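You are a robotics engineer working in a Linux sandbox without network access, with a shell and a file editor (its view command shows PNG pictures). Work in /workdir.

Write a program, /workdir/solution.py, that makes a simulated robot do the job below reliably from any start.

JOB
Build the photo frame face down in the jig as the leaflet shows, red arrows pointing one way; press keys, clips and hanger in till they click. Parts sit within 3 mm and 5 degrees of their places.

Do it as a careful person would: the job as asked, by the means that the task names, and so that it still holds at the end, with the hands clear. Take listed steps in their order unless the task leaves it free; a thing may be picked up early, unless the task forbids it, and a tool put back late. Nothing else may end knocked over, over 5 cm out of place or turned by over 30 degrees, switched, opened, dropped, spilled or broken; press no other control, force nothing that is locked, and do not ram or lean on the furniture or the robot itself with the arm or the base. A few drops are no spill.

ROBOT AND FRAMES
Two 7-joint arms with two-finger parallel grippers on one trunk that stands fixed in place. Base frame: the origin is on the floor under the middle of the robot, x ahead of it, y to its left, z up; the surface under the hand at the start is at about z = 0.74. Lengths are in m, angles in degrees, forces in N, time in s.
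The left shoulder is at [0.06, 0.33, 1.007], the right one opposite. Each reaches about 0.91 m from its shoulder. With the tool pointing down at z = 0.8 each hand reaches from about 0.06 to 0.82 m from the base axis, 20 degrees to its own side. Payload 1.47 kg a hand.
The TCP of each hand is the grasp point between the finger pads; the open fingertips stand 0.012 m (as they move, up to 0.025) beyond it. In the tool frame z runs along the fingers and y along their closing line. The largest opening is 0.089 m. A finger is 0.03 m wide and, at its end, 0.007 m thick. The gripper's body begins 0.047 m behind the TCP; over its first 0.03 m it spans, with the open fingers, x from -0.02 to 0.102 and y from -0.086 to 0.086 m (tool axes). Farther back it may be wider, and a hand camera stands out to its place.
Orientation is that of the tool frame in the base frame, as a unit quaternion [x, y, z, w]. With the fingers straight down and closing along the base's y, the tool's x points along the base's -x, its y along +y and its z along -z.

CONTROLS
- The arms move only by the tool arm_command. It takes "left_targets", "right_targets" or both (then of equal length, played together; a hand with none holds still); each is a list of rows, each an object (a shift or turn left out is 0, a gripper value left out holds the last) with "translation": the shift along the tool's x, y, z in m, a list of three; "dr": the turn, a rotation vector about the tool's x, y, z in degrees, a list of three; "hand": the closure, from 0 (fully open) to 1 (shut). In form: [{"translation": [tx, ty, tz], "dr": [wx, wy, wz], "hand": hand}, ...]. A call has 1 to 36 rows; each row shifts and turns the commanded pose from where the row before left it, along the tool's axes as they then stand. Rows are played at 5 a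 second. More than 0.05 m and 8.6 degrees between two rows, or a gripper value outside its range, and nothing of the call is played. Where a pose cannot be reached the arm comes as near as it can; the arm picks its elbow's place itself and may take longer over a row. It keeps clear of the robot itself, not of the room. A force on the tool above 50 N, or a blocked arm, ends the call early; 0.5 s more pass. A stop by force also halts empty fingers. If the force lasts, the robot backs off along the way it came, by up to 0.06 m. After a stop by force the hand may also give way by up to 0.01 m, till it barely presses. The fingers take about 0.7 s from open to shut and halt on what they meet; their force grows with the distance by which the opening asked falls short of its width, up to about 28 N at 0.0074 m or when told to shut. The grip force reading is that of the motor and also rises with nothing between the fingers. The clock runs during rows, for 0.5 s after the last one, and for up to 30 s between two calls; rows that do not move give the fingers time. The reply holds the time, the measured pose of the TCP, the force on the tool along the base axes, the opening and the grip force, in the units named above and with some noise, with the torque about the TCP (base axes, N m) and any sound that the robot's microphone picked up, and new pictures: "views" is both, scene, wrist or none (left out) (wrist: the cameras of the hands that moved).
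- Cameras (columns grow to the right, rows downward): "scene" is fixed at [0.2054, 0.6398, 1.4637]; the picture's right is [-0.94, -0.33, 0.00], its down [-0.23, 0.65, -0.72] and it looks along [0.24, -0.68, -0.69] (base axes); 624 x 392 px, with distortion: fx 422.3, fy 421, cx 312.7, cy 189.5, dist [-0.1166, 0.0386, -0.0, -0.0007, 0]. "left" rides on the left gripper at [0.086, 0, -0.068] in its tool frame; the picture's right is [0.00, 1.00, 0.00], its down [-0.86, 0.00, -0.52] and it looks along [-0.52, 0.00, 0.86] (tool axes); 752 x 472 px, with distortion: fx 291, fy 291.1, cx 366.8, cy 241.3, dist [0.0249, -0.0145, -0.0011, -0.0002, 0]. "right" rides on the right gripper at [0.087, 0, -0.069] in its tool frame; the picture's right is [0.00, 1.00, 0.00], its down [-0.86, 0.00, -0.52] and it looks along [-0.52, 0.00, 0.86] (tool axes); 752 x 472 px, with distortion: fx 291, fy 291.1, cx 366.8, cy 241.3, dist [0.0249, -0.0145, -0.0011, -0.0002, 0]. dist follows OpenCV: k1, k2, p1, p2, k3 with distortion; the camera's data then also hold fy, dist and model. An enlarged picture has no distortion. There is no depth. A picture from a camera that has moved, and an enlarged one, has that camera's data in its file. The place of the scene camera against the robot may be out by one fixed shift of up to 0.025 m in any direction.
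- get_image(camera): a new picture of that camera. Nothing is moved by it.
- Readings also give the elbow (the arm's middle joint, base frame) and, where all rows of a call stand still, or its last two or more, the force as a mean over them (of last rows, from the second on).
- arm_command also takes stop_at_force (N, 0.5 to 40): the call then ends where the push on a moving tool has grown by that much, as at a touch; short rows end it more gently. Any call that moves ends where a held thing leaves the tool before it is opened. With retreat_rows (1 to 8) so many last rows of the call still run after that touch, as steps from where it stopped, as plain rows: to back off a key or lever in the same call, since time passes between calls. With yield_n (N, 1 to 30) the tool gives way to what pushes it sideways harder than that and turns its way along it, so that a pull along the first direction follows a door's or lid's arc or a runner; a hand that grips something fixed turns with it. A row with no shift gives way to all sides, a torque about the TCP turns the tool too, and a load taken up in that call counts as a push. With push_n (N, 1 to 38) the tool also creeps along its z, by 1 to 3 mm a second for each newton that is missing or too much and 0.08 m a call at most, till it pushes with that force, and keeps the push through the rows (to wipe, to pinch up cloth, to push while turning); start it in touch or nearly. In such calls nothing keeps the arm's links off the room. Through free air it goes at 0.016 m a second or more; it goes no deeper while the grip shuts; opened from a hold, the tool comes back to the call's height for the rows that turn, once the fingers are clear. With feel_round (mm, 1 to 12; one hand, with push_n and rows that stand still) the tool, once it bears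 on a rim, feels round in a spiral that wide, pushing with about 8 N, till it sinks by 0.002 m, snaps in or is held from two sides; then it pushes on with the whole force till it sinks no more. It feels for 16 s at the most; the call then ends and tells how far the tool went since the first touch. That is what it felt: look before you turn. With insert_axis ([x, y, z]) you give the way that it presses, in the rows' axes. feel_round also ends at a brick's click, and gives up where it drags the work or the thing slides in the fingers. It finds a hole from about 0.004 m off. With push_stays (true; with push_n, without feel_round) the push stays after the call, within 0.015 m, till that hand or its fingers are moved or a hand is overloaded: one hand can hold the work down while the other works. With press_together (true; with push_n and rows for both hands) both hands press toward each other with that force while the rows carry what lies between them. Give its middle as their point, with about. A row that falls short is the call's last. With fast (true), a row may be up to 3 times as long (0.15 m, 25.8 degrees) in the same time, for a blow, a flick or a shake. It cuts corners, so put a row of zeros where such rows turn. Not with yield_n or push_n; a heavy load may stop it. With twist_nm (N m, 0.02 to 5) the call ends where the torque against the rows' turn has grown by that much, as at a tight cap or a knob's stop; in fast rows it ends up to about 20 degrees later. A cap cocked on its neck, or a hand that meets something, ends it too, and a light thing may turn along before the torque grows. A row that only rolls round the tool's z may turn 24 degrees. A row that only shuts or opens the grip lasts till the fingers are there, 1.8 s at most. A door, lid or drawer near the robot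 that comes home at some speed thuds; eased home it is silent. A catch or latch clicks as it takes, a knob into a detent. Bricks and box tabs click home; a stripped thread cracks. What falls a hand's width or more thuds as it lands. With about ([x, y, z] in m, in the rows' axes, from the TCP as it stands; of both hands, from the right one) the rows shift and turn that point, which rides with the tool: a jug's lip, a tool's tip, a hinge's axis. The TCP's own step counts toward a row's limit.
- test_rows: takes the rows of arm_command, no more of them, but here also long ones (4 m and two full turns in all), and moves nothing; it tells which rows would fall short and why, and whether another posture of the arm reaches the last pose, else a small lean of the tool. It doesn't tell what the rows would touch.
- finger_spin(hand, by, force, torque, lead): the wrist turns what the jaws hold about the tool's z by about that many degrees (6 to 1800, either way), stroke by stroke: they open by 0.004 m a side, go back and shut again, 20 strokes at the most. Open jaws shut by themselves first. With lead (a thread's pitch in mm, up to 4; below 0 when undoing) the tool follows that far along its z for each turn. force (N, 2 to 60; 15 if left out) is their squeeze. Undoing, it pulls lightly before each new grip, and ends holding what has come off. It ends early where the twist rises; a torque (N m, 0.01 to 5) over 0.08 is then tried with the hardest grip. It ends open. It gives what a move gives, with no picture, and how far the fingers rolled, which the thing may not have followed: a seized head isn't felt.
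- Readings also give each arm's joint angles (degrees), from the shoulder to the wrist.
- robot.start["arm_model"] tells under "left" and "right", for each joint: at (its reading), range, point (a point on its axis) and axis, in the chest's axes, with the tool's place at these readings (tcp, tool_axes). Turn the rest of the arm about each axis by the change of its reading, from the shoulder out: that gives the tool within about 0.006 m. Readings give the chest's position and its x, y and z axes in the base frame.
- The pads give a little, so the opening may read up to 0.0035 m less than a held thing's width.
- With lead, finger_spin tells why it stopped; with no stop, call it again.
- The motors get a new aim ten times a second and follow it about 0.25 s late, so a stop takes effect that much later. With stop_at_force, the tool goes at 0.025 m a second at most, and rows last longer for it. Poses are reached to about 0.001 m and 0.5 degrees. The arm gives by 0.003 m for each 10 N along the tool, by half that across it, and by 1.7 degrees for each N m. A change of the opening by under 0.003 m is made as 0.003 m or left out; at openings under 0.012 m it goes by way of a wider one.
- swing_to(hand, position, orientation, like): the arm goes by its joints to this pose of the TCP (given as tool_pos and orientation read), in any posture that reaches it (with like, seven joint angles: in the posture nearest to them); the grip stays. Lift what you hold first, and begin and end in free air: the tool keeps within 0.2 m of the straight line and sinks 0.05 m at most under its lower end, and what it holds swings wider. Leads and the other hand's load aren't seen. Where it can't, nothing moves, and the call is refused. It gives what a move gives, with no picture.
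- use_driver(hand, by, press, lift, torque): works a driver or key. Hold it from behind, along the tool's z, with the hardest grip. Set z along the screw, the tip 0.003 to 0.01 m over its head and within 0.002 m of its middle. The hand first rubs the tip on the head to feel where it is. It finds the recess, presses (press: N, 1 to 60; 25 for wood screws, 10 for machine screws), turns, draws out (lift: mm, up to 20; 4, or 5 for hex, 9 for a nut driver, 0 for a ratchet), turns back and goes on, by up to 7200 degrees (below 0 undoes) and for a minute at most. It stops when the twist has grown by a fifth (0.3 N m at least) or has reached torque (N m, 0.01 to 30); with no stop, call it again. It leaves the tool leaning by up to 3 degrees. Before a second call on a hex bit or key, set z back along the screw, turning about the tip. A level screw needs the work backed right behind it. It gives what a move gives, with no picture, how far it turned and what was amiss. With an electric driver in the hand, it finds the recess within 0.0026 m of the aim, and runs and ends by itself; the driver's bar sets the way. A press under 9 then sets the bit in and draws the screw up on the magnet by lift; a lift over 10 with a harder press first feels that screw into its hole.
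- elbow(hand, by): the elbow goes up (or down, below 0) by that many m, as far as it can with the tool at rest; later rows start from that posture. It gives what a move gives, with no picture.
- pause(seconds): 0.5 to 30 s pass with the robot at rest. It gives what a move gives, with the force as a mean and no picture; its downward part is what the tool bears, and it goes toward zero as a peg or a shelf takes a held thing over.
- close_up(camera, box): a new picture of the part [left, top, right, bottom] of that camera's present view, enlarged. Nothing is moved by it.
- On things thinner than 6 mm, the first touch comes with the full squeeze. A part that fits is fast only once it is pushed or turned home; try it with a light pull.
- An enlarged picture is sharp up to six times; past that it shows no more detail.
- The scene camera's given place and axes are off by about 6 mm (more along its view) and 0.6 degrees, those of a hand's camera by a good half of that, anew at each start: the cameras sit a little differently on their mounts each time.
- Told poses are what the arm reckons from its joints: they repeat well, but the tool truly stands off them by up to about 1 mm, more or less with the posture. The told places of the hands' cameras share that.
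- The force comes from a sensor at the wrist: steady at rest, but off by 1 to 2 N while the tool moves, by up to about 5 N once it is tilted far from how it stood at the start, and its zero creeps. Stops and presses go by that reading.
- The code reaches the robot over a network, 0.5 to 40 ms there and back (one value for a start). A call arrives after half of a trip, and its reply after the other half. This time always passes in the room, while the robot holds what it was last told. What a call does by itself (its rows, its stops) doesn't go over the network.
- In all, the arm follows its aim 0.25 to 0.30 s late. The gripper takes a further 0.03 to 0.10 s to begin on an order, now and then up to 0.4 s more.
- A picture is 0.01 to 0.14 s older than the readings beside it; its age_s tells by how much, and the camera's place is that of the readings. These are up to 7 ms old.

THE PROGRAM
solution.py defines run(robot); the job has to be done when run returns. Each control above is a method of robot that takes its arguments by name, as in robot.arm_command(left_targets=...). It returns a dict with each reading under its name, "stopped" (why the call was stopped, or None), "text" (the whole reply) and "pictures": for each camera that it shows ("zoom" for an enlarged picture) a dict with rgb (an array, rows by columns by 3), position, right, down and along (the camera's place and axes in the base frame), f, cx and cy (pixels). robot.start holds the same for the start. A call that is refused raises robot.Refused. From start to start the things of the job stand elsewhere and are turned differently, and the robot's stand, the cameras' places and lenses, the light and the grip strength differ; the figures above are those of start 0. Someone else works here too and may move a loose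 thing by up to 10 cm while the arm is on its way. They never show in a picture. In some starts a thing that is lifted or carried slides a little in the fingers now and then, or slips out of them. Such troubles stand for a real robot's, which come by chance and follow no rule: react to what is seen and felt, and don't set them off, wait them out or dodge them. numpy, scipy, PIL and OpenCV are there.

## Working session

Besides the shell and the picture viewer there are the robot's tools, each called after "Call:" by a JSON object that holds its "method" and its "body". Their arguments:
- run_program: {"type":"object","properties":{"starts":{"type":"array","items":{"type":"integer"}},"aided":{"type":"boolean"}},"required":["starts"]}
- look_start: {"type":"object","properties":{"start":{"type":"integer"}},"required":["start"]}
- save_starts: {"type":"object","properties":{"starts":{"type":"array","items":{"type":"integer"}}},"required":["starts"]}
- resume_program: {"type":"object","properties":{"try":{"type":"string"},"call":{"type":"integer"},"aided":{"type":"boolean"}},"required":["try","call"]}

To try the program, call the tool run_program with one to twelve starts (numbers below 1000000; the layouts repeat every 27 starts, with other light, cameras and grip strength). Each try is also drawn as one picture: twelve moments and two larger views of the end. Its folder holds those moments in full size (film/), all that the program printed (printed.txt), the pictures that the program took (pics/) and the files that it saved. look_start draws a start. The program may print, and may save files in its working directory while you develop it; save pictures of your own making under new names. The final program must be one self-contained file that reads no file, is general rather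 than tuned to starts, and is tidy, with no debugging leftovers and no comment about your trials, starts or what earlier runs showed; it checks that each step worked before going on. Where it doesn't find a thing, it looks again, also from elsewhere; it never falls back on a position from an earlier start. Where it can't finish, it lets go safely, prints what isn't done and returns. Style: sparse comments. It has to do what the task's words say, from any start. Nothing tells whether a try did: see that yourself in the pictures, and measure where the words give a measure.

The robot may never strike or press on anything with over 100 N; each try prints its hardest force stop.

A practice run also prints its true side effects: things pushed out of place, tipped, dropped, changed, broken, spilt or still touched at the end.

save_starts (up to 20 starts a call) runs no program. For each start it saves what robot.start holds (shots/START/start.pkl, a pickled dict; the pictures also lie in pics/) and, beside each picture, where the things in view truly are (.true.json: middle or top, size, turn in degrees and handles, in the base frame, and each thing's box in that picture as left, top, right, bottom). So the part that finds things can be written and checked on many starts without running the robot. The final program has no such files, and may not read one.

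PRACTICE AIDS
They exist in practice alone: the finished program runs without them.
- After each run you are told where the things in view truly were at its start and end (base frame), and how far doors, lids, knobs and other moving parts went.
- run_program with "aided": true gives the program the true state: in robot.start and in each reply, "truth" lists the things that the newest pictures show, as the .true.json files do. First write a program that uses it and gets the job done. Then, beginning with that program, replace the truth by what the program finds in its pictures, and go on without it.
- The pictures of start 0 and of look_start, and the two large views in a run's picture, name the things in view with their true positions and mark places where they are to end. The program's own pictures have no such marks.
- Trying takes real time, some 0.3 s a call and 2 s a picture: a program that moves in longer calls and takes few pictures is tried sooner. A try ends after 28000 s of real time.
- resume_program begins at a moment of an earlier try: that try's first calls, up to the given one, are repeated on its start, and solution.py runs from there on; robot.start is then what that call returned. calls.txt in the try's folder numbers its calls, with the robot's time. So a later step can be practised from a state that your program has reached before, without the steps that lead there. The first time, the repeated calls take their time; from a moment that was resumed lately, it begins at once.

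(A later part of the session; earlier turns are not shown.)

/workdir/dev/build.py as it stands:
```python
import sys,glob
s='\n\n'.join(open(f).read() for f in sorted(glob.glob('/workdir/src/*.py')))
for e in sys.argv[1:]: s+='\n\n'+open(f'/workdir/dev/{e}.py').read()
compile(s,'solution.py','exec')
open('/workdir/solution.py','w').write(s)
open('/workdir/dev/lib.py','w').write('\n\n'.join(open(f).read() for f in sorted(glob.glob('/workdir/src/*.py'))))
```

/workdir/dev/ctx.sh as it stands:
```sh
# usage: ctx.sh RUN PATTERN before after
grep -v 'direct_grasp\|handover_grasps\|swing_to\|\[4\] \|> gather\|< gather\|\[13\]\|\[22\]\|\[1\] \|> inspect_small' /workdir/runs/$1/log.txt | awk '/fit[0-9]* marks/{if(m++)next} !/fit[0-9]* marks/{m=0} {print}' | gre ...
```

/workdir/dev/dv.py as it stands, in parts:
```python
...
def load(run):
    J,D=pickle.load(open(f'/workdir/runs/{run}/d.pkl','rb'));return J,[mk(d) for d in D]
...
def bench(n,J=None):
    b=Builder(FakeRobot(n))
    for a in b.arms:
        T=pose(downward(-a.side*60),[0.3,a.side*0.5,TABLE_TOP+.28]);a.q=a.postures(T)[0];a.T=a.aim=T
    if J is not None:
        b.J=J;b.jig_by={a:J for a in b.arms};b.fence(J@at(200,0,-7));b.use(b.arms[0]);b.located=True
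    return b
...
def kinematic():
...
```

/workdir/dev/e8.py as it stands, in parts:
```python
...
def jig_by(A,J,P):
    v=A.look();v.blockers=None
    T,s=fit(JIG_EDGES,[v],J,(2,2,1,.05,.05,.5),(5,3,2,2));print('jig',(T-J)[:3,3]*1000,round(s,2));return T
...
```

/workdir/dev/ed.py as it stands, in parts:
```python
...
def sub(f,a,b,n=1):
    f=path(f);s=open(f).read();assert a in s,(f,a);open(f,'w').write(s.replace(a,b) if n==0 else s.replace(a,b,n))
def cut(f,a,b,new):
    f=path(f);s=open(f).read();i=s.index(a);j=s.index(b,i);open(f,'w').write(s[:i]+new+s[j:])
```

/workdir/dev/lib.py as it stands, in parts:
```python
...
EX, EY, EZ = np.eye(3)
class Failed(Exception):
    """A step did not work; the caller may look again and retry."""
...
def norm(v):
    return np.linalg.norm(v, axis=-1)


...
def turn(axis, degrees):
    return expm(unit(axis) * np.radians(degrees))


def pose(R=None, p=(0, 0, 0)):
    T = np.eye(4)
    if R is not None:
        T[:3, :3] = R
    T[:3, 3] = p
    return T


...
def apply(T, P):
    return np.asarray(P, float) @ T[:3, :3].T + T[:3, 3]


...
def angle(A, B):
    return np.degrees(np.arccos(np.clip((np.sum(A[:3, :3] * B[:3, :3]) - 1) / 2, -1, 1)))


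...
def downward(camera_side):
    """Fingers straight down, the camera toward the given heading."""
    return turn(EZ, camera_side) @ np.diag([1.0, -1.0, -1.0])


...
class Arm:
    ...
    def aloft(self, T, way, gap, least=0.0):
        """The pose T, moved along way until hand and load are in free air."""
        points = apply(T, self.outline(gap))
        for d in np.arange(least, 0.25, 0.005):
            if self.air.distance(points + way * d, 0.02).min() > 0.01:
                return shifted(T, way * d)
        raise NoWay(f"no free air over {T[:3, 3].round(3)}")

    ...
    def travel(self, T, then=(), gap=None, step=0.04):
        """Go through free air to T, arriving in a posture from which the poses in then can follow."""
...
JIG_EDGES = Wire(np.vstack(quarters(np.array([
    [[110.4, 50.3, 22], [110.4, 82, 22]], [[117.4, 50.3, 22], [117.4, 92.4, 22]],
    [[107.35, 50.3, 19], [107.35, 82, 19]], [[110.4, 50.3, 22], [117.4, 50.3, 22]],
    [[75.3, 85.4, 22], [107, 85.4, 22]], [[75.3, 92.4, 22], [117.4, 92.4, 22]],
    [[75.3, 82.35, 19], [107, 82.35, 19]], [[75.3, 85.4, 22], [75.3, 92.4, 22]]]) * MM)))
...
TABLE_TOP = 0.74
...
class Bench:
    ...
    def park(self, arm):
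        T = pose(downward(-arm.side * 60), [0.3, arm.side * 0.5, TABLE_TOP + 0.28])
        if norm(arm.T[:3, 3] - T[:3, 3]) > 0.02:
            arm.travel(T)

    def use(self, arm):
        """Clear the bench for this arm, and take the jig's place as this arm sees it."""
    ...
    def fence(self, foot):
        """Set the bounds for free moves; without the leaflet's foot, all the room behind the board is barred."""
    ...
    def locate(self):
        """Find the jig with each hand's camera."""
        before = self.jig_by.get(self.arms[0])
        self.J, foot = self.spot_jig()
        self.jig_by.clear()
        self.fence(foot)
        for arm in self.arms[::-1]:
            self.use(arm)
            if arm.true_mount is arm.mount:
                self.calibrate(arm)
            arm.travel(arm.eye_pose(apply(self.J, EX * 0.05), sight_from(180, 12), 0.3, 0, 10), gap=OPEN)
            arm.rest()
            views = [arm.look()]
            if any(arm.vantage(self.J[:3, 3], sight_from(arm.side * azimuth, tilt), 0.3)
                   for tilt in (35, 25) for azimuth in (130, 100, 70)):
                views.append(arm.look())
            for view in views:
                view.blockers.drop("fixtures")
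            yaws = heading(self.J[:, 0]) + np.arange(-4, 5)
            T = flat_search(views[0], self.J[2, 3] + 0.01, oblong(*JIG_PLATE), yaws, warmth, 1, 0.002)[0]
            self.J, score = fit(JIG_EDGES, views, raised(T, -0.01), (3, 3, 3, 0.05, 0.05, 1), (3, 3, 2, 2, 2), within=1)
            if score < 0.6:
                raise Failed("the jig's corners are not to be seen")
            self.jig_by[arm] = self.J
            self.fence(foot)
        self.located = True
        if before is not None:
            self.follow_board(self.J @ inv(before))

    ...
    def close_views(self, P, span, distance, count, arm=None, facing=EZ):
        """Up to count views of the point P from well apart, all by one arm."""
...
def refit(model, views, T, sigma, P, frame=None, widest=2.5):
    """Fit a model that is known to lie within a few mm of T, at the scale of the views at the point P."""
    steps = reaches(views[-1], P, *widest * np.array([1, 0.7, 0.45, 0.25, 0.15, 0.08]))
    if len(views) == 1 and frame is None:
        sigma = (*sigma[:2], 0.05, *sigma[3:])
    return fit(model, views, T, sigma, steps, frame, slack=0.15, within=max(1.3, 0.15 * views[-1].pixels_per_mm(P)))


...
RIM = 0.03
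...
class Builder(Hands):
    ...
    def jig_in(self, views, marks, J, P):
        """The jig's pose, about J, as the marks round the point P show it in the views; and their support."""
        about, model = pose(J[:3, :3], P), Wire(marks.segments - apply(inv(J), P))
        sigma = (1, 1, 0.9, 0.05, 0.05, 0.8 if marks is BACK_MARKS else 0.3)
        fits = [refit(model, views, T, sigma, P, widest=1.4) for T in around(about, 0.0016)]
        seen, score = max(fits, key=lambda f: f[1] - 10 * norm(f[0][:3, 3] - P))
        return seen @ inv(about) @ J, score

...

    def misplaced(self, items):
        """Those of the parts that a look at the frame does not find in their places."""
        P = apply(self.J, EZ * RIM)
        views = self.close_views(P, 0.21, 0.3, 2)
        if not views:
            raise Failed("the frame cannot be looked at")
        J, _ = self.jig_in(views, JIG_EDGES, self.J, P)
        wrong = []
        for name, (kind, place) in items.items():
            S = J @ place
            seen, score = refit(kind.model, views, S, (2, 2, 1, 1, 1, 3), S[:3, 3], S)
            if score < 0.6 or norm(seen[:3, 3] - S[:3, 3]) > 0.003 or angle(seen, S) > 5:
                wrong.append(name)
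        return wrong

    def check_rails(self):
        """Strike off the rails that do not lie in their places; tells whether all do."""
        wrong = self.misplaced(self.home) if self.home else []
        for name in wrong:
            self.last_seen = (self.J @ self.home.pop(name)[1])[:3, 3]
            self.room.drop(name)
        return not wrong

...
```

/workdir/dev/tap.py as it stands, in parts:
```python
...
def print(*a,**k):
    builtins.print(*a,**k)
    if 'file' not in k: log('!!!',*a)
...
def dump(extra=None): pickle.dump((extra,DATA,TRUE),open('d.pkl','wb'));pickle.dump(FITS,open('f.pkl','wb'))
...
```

View /tmp/m.png

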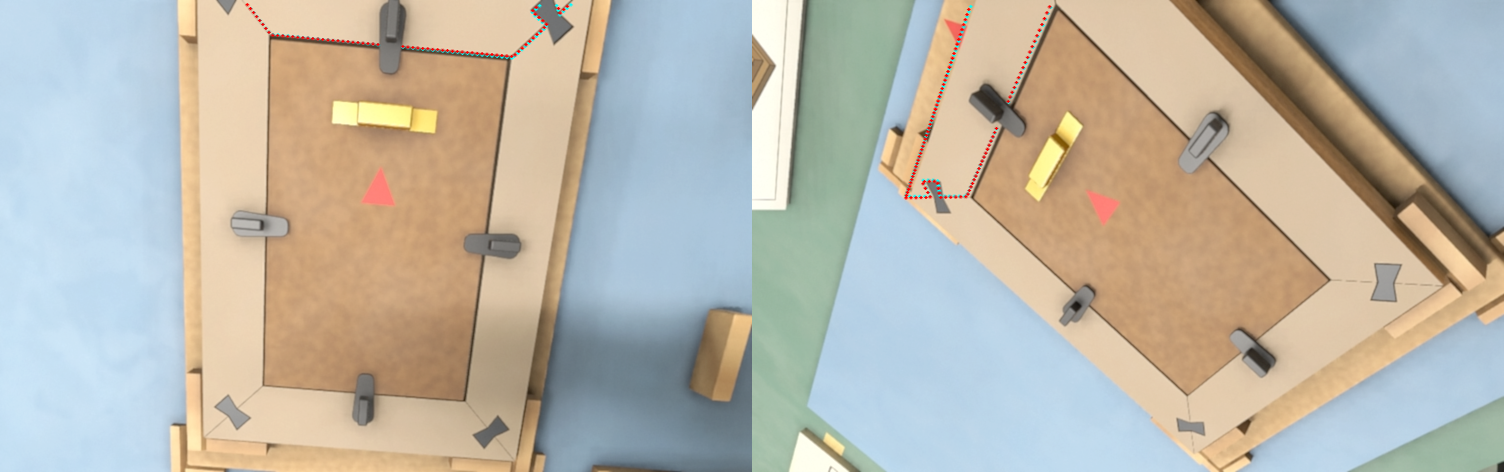

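```bash
cd /workdir/dev && cat > t3.py <<'E'
from ed import *
cut('i_build','    def misplaced','    def check_rails','''    def misplaced(self, items, again=True):
        """Those of the parts that are not found in their places by a look at them all, nor by one at each."""
        P = apply(self.J, np.mean([[*place[:2, 3], RIM] for _, place in items.values()], 0) if not again else EZ * RIM)
        views = self.close_views(P, 0.21, 0.3, 2)
        if not views:
            raise Failed("the frame cannot be looked at")
        J, _ = self.jig_in(views, JIG_EDGES, self.J, P)
        wrong = []
        for name, (kind, place) in items.items():
            S = J @ place
            seen, score = refit(kind.model, views, S, (2, 2, 1, 1, 1, 3), S[:3, 3], S)
            if score < 0.6 or norm(seen[:3, 3] - S[:3, 3]) > 0.003 or angle(seen, S) > 5:
                wrong += self.misplaced({name: (kind, place)}, [*place[:2, 3], RIM]) if again else [name]
        return wrong

''')
sub('i_build','''    def misplaced(self, items, again=True):
        """Those of the parts that are not found in their places by a look at them all, nor by one at each."""
        P = apply(self.J, np.mean([[*place[:2, 3], RIM] for _, place in items.values()], 0) if not again else EZ * RIM)
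        views = self.close_views(P, 0.21, 0.3, 2)
''','''    def misplaced(self, items, spot=None):
        """Those of the parts that neither a look at the whole frame nor one at their spot finds in their places."""
        P = apply(self.J, spot or [0, 0, RIM])
        views = self.close_views(P, 0.24 if spot else 0.21, 0.3, 2)
''')
sub('i_build','''wrong += self.misplaced({name: (kind, place)}, [*place[:2, 3], RIM]) if again else [name]''','''wrong += [name] if spot else self.misplaced({name: (kind, place)}, [*place[:2, 3], RIM])''')
sub('g_bench','''            self.jig_by[arm] = self.J
            self.fence(foot)
''','''            self.jig_by[arm] = self.J
            self.fence(foot)
            self.use(arm)
''')
E
python3 t3.py; cd ..; python3 dev/build.py tap; python3 dev/lint.py; sed -n '/^class Arm/,$p' src/c_arm.py
```

```text
unused run
unused run
no attr set() | lines 2659 longest 120
class Arm:
    RADII = np.array([0.06] * 9 + [0.052, 0.048, 0.044, 0.044])
    BERTHS = np.array([0.115] * 3 + [0.1, 0.085] + [0.07] * 4 + [0.075, 0.07, 0.055, 0.05])

    def __init__(self, robot, name, room, air):
        self.robot, self.name, self.room, self.air = robot, name, room, air
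        self.side = 1 if name == "left" else -1
        self.other = None
        start = robot.start
        model = start["arm_model"][name]
        chest = pose(axes(*np.array(start["chest axes"])[1:]), start["chest position"])
        self.joint_axes = unit(model["axis"]) @ chest[:3, :3].T
        self.joint_points = apply(chest, model["point"])
        self.model_q = np.array(model["at"], float)
        self.model_T = chest @ pose(axes(*np.array(model["tool_axes"])[1:]), model["tcp"])
        self.low, self.high = np.array(model["range"], float).T
        self.shoulder = self.joint_points[0]
        self.held = self.in_hand = None
        self.clicks, self.tried, self.hindered = 0, [], []
        self.read(start)
        self.aim, self.lens = self.T, start["pictures"][name]
        self.mount = self.true_mount = inv(self.T) @ camera_pose(self.lens)

    def read(self, reply):
        def value(key):
            return np.array(reply[f"{self.name}_{key}"], float)
        self.T = pose(Rotation.from_quat(value("orientation")).as_matrix(), value("tool_pos"))
        self.q, self.force, self.torque = value("joint angles"), value("wrist_force"), value("wrist_torque")
        self.gap = float(value("finger_gap"))
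        self.clicks += any(line.startswith("heard") and ("snap" in line or "click" in line)
                           for line in reply.get("text", "").splitlines())

    def share(self, reply):
        self.read(reply)
        self.other.read(reply)

    def outline(self, gap):
        """Points on the hand and on what it holds, in the tool's frame."""
        if self.held is None:
            return hand_skin(gap)
        load = np.vstack([self.held.solid.points, self.held.skin[::60]])
        return np.vstack([hand_skin(gap), apply(self.in_hand, load)])

    def reluctance(self, T):
        """Grows with the way to the grasp pose T and with each try at it; endless once it was hindered twice."""
        tries, hindered = [sum(norm(T[:3, 3] - old[:3, 3]) < 0.008 and angle(T, old) < 15 for old in poses)
                           for poses in (self.tried, self.hindered)]
        return np.inf if hindered > 1 else 0.5 * (norm(T[:3, 3] - self.shoulder) + tries + hindered)

    # ---- kinematics

    def chain(self, q):
        """Tool pose, Jacobian and joint points at the joint angles q."""
        R, p = np.eye(3), np.zeros(3)
        A, P = np.empty((7, 3)), np.empty((7, 3))
        for i, a in enumerate(np.radians(q - self.model_q)):
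            A[i], P[i] = R @ self.joint_axes[i], R @ self.joint_points[i] + p
            R = R @ expm(self.joint_axes[i] * a)
            p = P[i] - R @ self.joint_points[i]
        T = pose(R, p) @ self.model_T
        return T, np.vstack([np.cross(A, T[:3, 3] - P).T, A.T]), P

    def converge(self, q, goal, rounds, tidy=False):
        """Least-motion steps to the goal, as the arm takes them; tidy also brings the elbow up."""
        for i in range(rounds + 1):
            T, J, _ = self.chain(q)
            e = np.r_[goal[:3, 3] - T[:3, 3], cv2.Rodrigues(goal[:3, :3] @ T[:3, :3].T)[0][:, 0]]
            pulling = tidy and i < rounds - 6
            if norm(e[:3]) < 4e-4 and norm(e[3:]) < 3e-3 and not pulling:
                return q
            gain = J.T @ np.linalg.inv(J @ J.T + 1e-4 * np.eye(6))
            dq = np.degrees(gain @ e)
            if pulling:
                wish = np.clip(q, self.low + 25, self.high - 25) - q
                wish[2] -= 0.5 * q[2]
                dq += 0.5 * (wish - gain @ (J @ wish))
            q = q + dq * min(1, 25 / (np.abs(dq).max() + 1e-9))
            if tidy:
                q[6] = wrap(q[6])
        return None

    def margin(self, q):
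        return min((q - self.low).min(), (self.high - q).min())

    def strain(self, q):
        """How awkward a posture is: near the joints' ends, stretched out, or with a low elbow."""
        _, J, P = self.chain(q)
        out = unit(P[4] - P[0])
        bend, top = [unit(v - out * (v @ out)) for v in (P[3] - P[0], EZ)]
        return (ramp(-self.margin(q), -30, 0) ** 2 + ramp(norm(P[4] - P[0]), 0.6, 0.65) ** 2
                + ramp(-np.linalg.svd(J, compute_uv=False)[-1], -0.06, 0) ** 2 + 1.5 * (1 - bend @ top))

    def sound(self, q):
        return q is not None and self.margin(q) > 2 and q[3] > 36

    def balls(self, q):
        """Centres of the balls (RADII) that cover the arm's links; the arms give each other wider BERTHS."""
        T, _, P = self.chain(q)
        return np.vstack([np.linspace(P[0], P[3], 4)[:3], np.linspace(P[3], P[4], 7)[:6], P[4], P[6],
                          apply(T, [[0, 0, -0.245], [0, 0, -0.2]])])

    def postures(self, T):
        """Sound joint angles for the pose T, the least awkward first."""
        wrist = backed(T, 0.247)[:3, 3] - self.shoulder
        if norm(wrist) > 0.725:
            return []
        found = []
        for roll, pitch in ((0, 60), (70, 70), (-70, 70)):
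            seed = np.array([-self.side * heading(wrist), 10, 0, 100, roll, pitch, 0])
            twist = heading((self.chain(seed)[0][:3, :3].T @ T[:3, :3])[:, 0])
            seed[6] = -self.side * twist
            q = self.converge(seed, T, 24, tidy=True)
            if self.sound(q) and all(np.abs(q - known).max() > 20 for known in found) and self.clear_of_base(q, T):
                found.append(q)
            if found and T[2, 2] < -0.9:
                break
        return sorted(found, key=self.strain)

    def clear_of_base(self, q, T):
        balls = self.balls(q)
        column = self.shoulder - np.outer([0.07, 0.14, 0.21], EZ)
        fixed = np.vstack([column, column * [1, -1, 1], balls[:3]])
        upper_arm = self.other.shoulder + np.outer([0, 0.09, 0.18, 0.27], EZ)
        points = apply(T, hand_skin(0.04))
        return (cdist(points, fixed).min() > 0.085 and cdist(balls[9:], fixed).min() > 0.125
                and cdist(points, upper_arm).min() > 0.15 and cdist(balls, upper_arm).min() > 0.22)

    def links_clear(self, q):
        return (self.air.distance(self.balls(q)[3:]) - self.RADII[3:]).min() > 0.005

    def clear(self, q, T, gap, spacing):
        """Do hand, load and links keep their distance from the bench and the other arm?"""
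        points, balls, other = apply(T, self.outline(gap)), self.balls(q), self.other
        if self.air.distance(points, 0.03).min() < spacing or not self.clear_of_base(q, T) or not self.links_clear(q):
            return False
        theirs = other.balls(other.q)
        their_hand = Boxes().put("hand", other.T, hand_blocks(other.gap))
        return ((cdist(balls, theirs) - self.BERTHS - self.BERTHS[:, None]).min() > 0.012
                and (cdist(points, theirs) - self.BERTHS).min() > 0.012
                and (their_hand.distance(balls, 0.2) - self.BERTHS).min() > 0.012
                and their_hand.distance(points, 0.03).min() > spacing)

    def rehearse(self, q, path, gap=None, spacing=0.008):
        """Joint angles after the path, or None; with a gap, also looks for collisions."""
        for A, B in zip(path, path[1:]):
            for T in subdivide([A, B], 0.025, 10):
                q = self.converge(q, T, 5)
                if not self.sound(q) or (gap is not None and not self.clear(q, T, gap, spacing)):
                    return None
            if not self.clear_of_base(q, B):
                return None
        return q

    def posture_for(self, path):
        """A posture at the path's first pose from which the arm can follow all of it."""
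        return next((q for q in self.postures(path[0]) if self.rehearse(q, path) is not None), None)

    def aloft(self, T, way, gap, least=0.0):
        """The pose T, moved along way until hand and load are in free air."""
        points = apply(T, self.outline(gap))
        for d in np.arange(least, 0.25, 0.005):
            if self.air.distance(points + way * d, 0.02).min() > 0.01:
                return shifted(T, way * d)
        raise NoWay(f"no free air over {T[:3, 3].round(3)}")

    # ---- motion

    def play(self, poses, gaps=None, bearing=False, **options):
        """One row for each pose; tells why the arm stopped. A tool that is bearing on something lags its aim."""
        rows = []
        for i, T in enumerate(poses):
            step = inv(poses[i - 1] if i else self.aim) @ T
            rows.append({"translation": step[:3, 3].tolist(), "dr": np.degrees(logm(step)).tolist()})
            if gaps is not None:
                rows[-1]["hand"] = closure(gaps[i])
        try:
            reply = self.robot.arm_command(**{self.name + "_targets": rows}, **options)
        except self.robot.Refused as refusal:
            raise NoWay(f"{self.name} arm refused: {refusal}") from refusal
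        self.share(reply)
        self.aim, stopped = poses[-1], reply["stopped"]
        if stopped or not bearing:
            if stopped or "push_n" in options or norm(self.T[:3, 3] - self.aim[:3, 3]) > 0.004:
                self.aim = pose(self.aim[:3, :3], self.T[:3, 3])
            if angle(self.T, self.aim) > 1.2:
                self.aim = pose(self.T[:3, :3], self.aim[:3, 3])
        if stopped and "left the tool" in stopped:
            self.rest()
            self.check_hold()
            done = self.nearest(poses)
            return self.play(poses[done:], gaps and gaps[done:], bearing, **options)
        return stopped

    def nearest(self, poses):
        return int(np.argmin([norm(T[:3, 3] - self.T[:3, 3]) + angle(T, self.T) * MM for T in poses]))

    def check_hold(self):
        if self.held is not None and self.gap < 0.0009:
            raise Failed(f"the {self.held.name} slipped out")

    def follow(self, path, gap=None, step=0.03, degrees=7.5, still=0):
        poses = subdivide([self.aim] + list(path), step, degrees)
        poses = [between(self.aim, poses[0], 0.4)] + poses[:-1] + [between(([self.aim] + poses)[-2], poses[-1], 0.7)]
        poses += [path[-1]] * (1 + still)
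        for i in range(0, len(poses), 36):
            part = poses[i:i + 36]
            stopped = self.play(part, None if gap is None else [gap] * len(part))
            if stopped:
                raise Failed(f"{self.name} arm stopped: {stopped}")
            if norm(self.T[:3, 3] - part[-1][:3, 3]) > 0.012:
                self.play(subdivide([self.aim] + poses[self.nearest(poses)::-1][:12], step, degrees)[:36])
                raise NoWay(f"{self.name} arm fell short of {part[-1][:3, 3].round(3)}")

    def settle(self, T, tolerance=0.0004, tries=4):
        """Take out what the joints' friction leaves between the tool and the pose T."""
        for i in range(tries):
            miss = T[:3, 3] - self.T[:3, 3]
            if norm(miss) < tolerance and angle(T, self.T) < 0.35:
                return
            R = self.aim[:3, :3] if angle(T, self.T) < 0.35 else T[:3, :3] @ self.T[:3, :3].T @ self.aim[:3, :3]
            self.play([pose(R, self.aim[:3, 3] + miss * (1 if norm(miss) > 0.0015 else 0.6))])

    def set_gap(self, gap, rows=3):
        self.play([self.aim] * rows, [gap] * rows)

    def rest(self, seconds=0.5):
        self.share(self.robot.pause(seconds=seconds))

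    def touch(self, way, force, step=0.001):
        """Go along the vector way until the push has grown by force; tells whether it has."""
        poses = subdivide([self.aim, shifted(self.aim, way)], max(step, norm(way) / 36), 8)
        return bool(self.play(poses, bearing=True, stop_at_force=force))

    def ease(self):
        """Take the load off the tool by aiming it where it is."""
        if norm(self.T[:3, 3] - self.aim[:3, 3]) > 0.0008:
            self.play(subdivide([self.aim, pose(self.aim[:3, :3], self.T[:3, 3])], 0.005, 8), bearing=True)

    def wiggle(self, radius, twist=0.0):
        """From a touch, spiral under a light push, so that what rests on an edge slides off it."""
        start, tips = self.aim, apply(self.aim, EZ * fingertip(self.gap))
        spiral = arc(radius, span=(0, 1080), count=31) * np.linspace(0.4, 1, 31)[:, None]
        poses = [turned(shifted(start, [x, y, -0.003]), turn(EZ, twist * np.sin(0.9 * i)), tips)
                 for i, (x, y) in enumerate(spiral)]
        self.play(poses + [raised(start, -0.003)], bearing=True)
        self.ease()

    def push(self, force, rows):
        # Under load the arm gives away from its shoulder; the slanted aim makes up for that.
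        way = unit(0.34 * unit((self.shoulder - self.T[:3, 3]) * [1, 1, 0]) - EZ)
        self.play([self.aim] * rows, bearing=force > 1, push_n=force, insert_axis=(way @ self.aim[:3, :3]).tolist())

    def push_home(self, clicks):
        """From a touch, push down harder and harder till more clicks than those are heard; then ease off."""
        for force in (13, 22, 30, 38):
            if self.clicks == clicks:
                self.push(force, 6)
        self.push(1, 10)
        return self.clicks > clicks

    def withdraw(self, way):
        """Leave a contact; only in free air does the reading tell where the arm is aimed."""
        self.play(subdivide([self.aim, shifted(self.aim, way)], 0.008, 8))
        self.aim = pose(self.aim[:3, :3], self.T[:3, 3])

    def routes(self, A, B):
        top = max(A[2, 3], B[2, 3])
        for extra_roll in (0, 360):
            yield sweep(A, B, extra_roll)
        for lift, inward in ((0.0, 0), (0.05, 0), (0.06, 0.08), (0.14, 0), (0.14, 0.12)):
            ends = [shifted(T, [-inward * (T[0, 3] > 0.42), 0, top + lift - T[2, 3]]) for T in (A, B)]
            for extra_roll in (0, 360):
                yield [A] + sweep(*ends, extra_roll) + [B]

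    def travel(self, T, then=(), gap=None, step=0.04):
        """Go through free air to T, arriving in a posture from which the poses in then can follow."""
        onward = [T] + list(then)
        best = self.posture_for(onward)
        if best is None:
            raise NoWay(f"{self.name} arm cannot reach {T[:3, 3].round(3)}")
        wide = max(self.gap, gap or 0)
        at_ends = min(self.air.distance(apply(E, self.outline(wide)), 0.03).min() for E in (self.aim, T))
        spacing = min(0.015, at_ends - 0.002)
        fallback = None
        for route in self.routes(self.aim, T):
            q = self.rehearse(self.q, route)
            if q is None or self.rehearse(q, onward) is None or self.rehearse(self.q, route, wide, spacing) is None:
                continue
            if self.strain(q) < self.strain(best) + (0.3 if self.held is None else 0.8):
                return self.follow(route[1:], gap, step)
            fallback = fallback or route
        if self.swing(T, best, wide, spacing):
            return self.follow([T], gap, step)
        if fallback is None:
            raise NoWay(f"{self.name} arm finds no way to {T[:3, 3].round(3)}")
        self.follow(fallback[1:], gap, step)

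    def swing(self, T, goal, gap, spacing):
        """Change posture high above the bench and end above T."""
        for level, inward in ((0.88, 0), (0.95, 0), (0.95, 0.1), (1.05, 0.05), (1.12, 0.15)):
            A, B = [shifted(E, [-inward * (E[0, 3] > 0.42), 0, max(0, level - E[2, 3])]) for E in (self.aim, T)]
            qa, qb = self.rehearse(self.q, [self.aim, A], gap, spacing), self.rehearse(goal, [T, B], gap, spacing)
            if qa is None or qb is None:
                continue
            if all(self.clear(q, self.chain(q)[0], gap, 0.025) for q in np.linspace(qa, qb, 24)):
                self.follow([A])
                try:
                    reply = self.robot.swing_to(hand=self.name, position=B[:3, 3].tolist(), like=qb.tolist(),
                                                orientation=Rotation.from_matrix(B[:3, :3]).as_quat().tolist())
                except self.robot.Refused:
                    continue
                self.share(reply)
                self.aim = B if norm(self.T[:3, 3] - B[:3, 3]) < 0.003 else self.T
                if reply["stopped"]:
                    raise Failed(f"{self.name} arm stopped: {reply['stopped']}")
                return True
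        return False

    # ---- its camera

    def view_of(self, pic):
        """The camera's pose is reckoned from the last reading, as the moves are; so the arm has to be at rest."""
        return View(pic, self.T @ self.true_mount, self.T, self.gap)

    def blockers(self):
        """What may stand in this camera's way: the things on the bench, and the other arm."""
        other = self.other
        links = [P + np.array([[-0.85], [0.85]]) * radius for P, radius in zip(other.balls(other.q), self.RADII)]
        things = self.room.sunk("ground", 0.003)
        return things.put("hand", other.T, hand_blocks(other.gap)).put("links", np.eye(4), links)

    def hide_robot(self, view, grow=3):
        own = finger_blocks(self.gap) + [block((-30, 36), (-51, 51), (-50, -46))]
        view.blockers = self.blockers().put("own", view.tool, own)
        if self.held is not None:
            view.blockers.put("held", view.tool @ self.in_hand, self.held.boxes)
        view.hide([apply(view.tool, P) for P in own], grow)
        return view.hide([apply(self.other.T, P) for P in hand_blocks(self.other.gap)], grow + view.f / 200)

    def look(self):
        return self.hide_robot(self.view_of(self.robot.get_image(camera=self.name)["pictures"][self.name]))

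    def zoom(self, P, span, bare=False):
        """An enlarged picture, at least span metres high, round the point P."""
        d = apply(inv(self.T @ self.true_mount), P)
        size = np.array(self.lens["rgb"].shape[1::-1])
        times = np.clip(size[1] * d[2] ** 2 / (self.lens["f"] * span * norm(d)), 1.05, 6)
        half = size / times / 2
        middle = np.clip(d[:2] / d[2] * self.lens["f"] + [self.lens["cx"], self.lens["cy"]], half, size - half)
        box = [int(round(v)) for v in (*(middle - half), *(middle + half))]
        view = self.view_of(self.robot.close_up(camera=self.name, box=box)["pictures"]["zoom"])
        return view if bare else self.hide_robot(view)

    def eye_pose(self, P, sight, distance, camera_side, slant=20):
        """Tool pose whose camera sees P along sight, the fingers slant degrees off that line."""
        sight = unit(sight)
        R = axes(np.cross(sight, turn(EZ, camera_side)[:, 0]), sight) @ turn(EY, slant)
        return pose(R, P - sight * distance - R @ self.true_mount[:3, 3])

    def vantage(self, P, sight, distance):
        """Bring the camera to where it sees P along sight; tells whether the arm got there."""
        poses = [self.eye_pose(P, sight, distance, side, slant) for slant in (12, 33) for side in range(5, 360, 30)]
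        poses.sort(key=lambda T: angle(T, self.T) / 150 + 2 * T[2, 2])
        options = []
        for T in poses:
            q = self.posture_for([T]) if T[2, 2] < -0.6 and (distance < 0.2 or sight @ T[:3, 2] > 0.95) else None
            if q is not None and self.clear(q, T, OPEN, 0.015):
                options.append((self.strain(q) + angle(T, self.T) / 200 + T[2, 2], T))
                if len(options) == 4 or self.strain(q) < 0.1:
                    break
        for _, T in sorted(options, key=lambda option: option[0]):
            try:
                self.travel(T, gap=OPEN)
            except NoWay:
                continue
            self.rest()
            return True
        return False

    def calibrate(self):
        """Find how the camera truly sits on the hand, from the open fingers in its picture."""
        views = []
        for side in (1, -1):
            tip = apply(self.T, [0.002, side * (self.gap / 2 + 0.002), fingertip(self.gap) - 0.004])
            view = self.zoom(tip, 0.038, bare=True)
            view.C = self.mount
            views.append(view)
        edges, best = FingerEdges(), (None, 0)
        for shift in sorted(itertools.product((0, -3, 3, -6, 6), repeat=3), key=norm):
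            start = pose(None, np.array(shift) * MM)
            T, _ = fit(edges, views, start, (5, 5, 5, 0.2, 0.2, 0.2), (30, 20, 12), slack=1e-3)
            found = fit(edges, views, T, (2, 2, 2, 0.4, 0.4, 0.4), (8, 4, 2, 2), slack=1e-3, within=1)
            best = best_of([best, found])
            if best[1] > 0.85:
                break
        if best[1] > 0.6:
            self.true_mount = inv(best[0]) @ self.mount
        return best[1] > 0.6
```

```bash
cd /workdir && grep -h "finds no way" runs/04[689]*/log.txt | sort | uniq -c; bash dev/ctx.sh 049_start290 'finds no way' 8 6 | cut -c1-190
```

```text
      1 !!! Looking again: left arm finds no way to [ 0.48 -0.05  0.92].
      1 !!! Looking again: left arm finds no way to [ 0.68 -0.08  0.84].
      1 !!! Looking again: right arm finds no way to [ 0.3  -0.5   1.02].
 fit197 clip [v166 v167] 0.87 [0.73 0.74 0.19] [0.25 -0.43 -0.03] 
 fit198 clip [v166 v167] 0.60 [-0.18 0.03 0.09] [0.75 -0.87 -0.03] 
 fit199 clip [v166 v167] 0.61 [-1.45 0.07 0.04] [0.8 -0.86 -0.02] 
 # 1127 r [3.5] [184.8 -425.2 771.8] [1.6, -0.4, 0.6] 0.0099 
 shut 0.0033 [1.6 -0.2 0.6]
 # 1131 r [12] [185.1 -425. 779.6] [1.5, -0.2, 0.5] 0.0033 
> set_down #1132 right
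 # 1136 r [2.5] [398.7 108.7 772.8] [1.1, 0.7, 2.0] 0.0033 STOP19
!!! Looking again: right arm finds no way to [0.3 -0.5 1.02].
 < inspect_small None 19.1s
 < inspect_small None 16.7s
 < inspect_small <clip [-19. 149. 4.] up [0.96 -0.07 -0.28] > 1.4s
> pick #1204 <clip [-19. 149. 4.] up [0.96 -0.07 -0.28] > <G left w3.4 0.58 z[-0.96 0. 0.28] in[18.12 0. 20.93]>
 fit200 clip [v186 v187] 0.93 [0.11 0.23 0.15] [-0.48 -0.26 -0.15] 
 # 1214 l [3.5] [397.9 111.6 775. ] [-0.1, -0.1, -0.1] 0.0092 
```

```bash
cd /workdir && cat > dev/s5.py <<'E'
from dv import *
import sys,time
rng=np.random.default_rng(int(sys.argv[1]))
kinematic();fails=[];n=0;t0=time.time()
while time.time()-t0<240:
    J=pose(None,[rng.choice([.395,.445,.5,.595,.645]),rng.choice([-.032,0,.03]),.7485])
    b=bench(0,J);b.arms[0].robot.arms={a.name:a for a in b.arms}
    arm=b.arms[rng.integers(2)]
    ok=0
    for leg in range(3):
        for _ in range(30):
            P=apply(J,[rng.uniform(-.2,.15),rng.uniform(-.2,.45)*arm.side,0.03])
            T=pose(downward(rng.uniform(0,360))@turn(EY,rng.choice([0,0,20,-20,40,-40]))@turn(EX,rng.choice([0,0,0,20,-20])),P)
            try: arm.travel(arm.aloft(T,EZ,.02),[T],.02);ok+=1;break
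            except NoWay: pass
    if not ok: continue
    n+=1;q=arm.q.copy();T=arm.T.copy()
    try: b.park(arm)
    except NoWay: fails.append((J,arm.name,q,T));print(n,arm.name,q,T[:3,3],T[:3,2],flush=True)
print(n,len(fails));pickle.dump(fails,open(f'/tmp/s5_{sys.argv[1]}.pkl','wb'))
E
cd dev; (OMP_NUM_THREADS=1 python3 s5.py 0 >/tmp/s1_0.txt 2>&1 & OMP_NUM_THREADS=1 python3 s5.py 1 > /tmp/s1_1.txt 2>&1; wait); tail -n 12 /tmp/s1_*.txt
```

```text
==> /tmp/s1_0.txt <==
460 0

==> /tmp/s1_1.txt <==
238 right [-132.43   46.08   83.25  171.91 -120.14    6.81 -144.69] [ 0.35 -0.3   0.82] [ 0.55  0.33 -0.77]
280 right [-135.9    40.04   84.66  162.97 -134.22    2.97 -118.15] [ 0.38 -0.39  0.82] [ 0.62  0.16 -0.77]
448 2
```

```bash
cd /workdir/dev && sed -i 's/rng.uniform(-.2,.45)\*arm.side/rng.uniform(-.22,.0 if leg==2 else .45)*arm.side/' s5.py && cp /tmp/s5_1.pkl /tmp/s5_9.pkl && (OMP_NUM_THREADS=1 python3 s5.py 2 >/tmp/s1_0.txt 2>&1 & OMP_NUM_THREADS=1 python3 s5.py 3 > /tmp/s1_1.txt 2>&1; wait); tail -n 8 /tmp/s1_*.txt; cat > t2.py <<'E'
from dv import *
kinematic()
F=sum((pickle.load(open(f'/tmp/s5_{i}.pkl','rb')) for i in (9,2,3)),[])
for J,name,q,T in F:
    res=[]
    for side,x,y,z in ((60,.3,.5,.28),(0,.3,.5,.28),(120,.3,.5,.28),(180,.3,.5,.28),(-60,.3,.5,.28),(60,.4,.5,.2),(60,.45,.3,.25)):
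        b=bench(0,J);b.arms[0].robot.arms={a.name:a for a in b.arms};arm=b.arms[name=='right'];arm.q=q;arm.T=arm.aim=T;arm.gap=.02
        try: arm.travel(pose(downward(-arm.side*side),[x,arm.side*y,TABLE_TOP+z]));res.append(1)
        except NoWay: res.append(0);continue
        try: arm.travel(pose(downward(-arm.side*60),[.3,arm.side*.5,TABLE_TOP+.28]));res[-1]=2
        except NoWay: pass
    print(name,res)
E
python3 t2.py
```

```text
==> /tmp/s1_0.txt <==
345 0

==> /tmp/s1_1.txt <==
75 right [ 169.42    6.06 -128.76  157.12  -49.33   -1.79  -79.96] [ 0.34 -0.02  0.83] [ 0.39  0.27 -0.88]
294 right [144.86  35.77 -82.62 153.22  -8.92   2.36  74.31] [0.35 0.   0.83] [ 0.64  0.05 -0.77]
348 2
right [0, 0, 0, 0, 0, 0, 2]
right [0, 0, 0, 0, 0, 0, 0]
right [0, 0, 0, 0, 0, 0, 0]
right [0, 0, 0, 0, 0, 0, 0]
```

```bash
cd /workdir && ls runs | tail -5 && wc -l src/*.py
```

```text
049_start291
049_start292
049_start293
050_start291
051_start291
   117 src/a_base.py
   264 src/b_vision.py
   560 src/c_arm.py
   158 src/d_parts.py
    92 src/e_grasp.py
   258 src/f_find.py
   326 src/g_bench.py
   275 src/h_hands.py
   593 src/i_build.py
  2643 total
```

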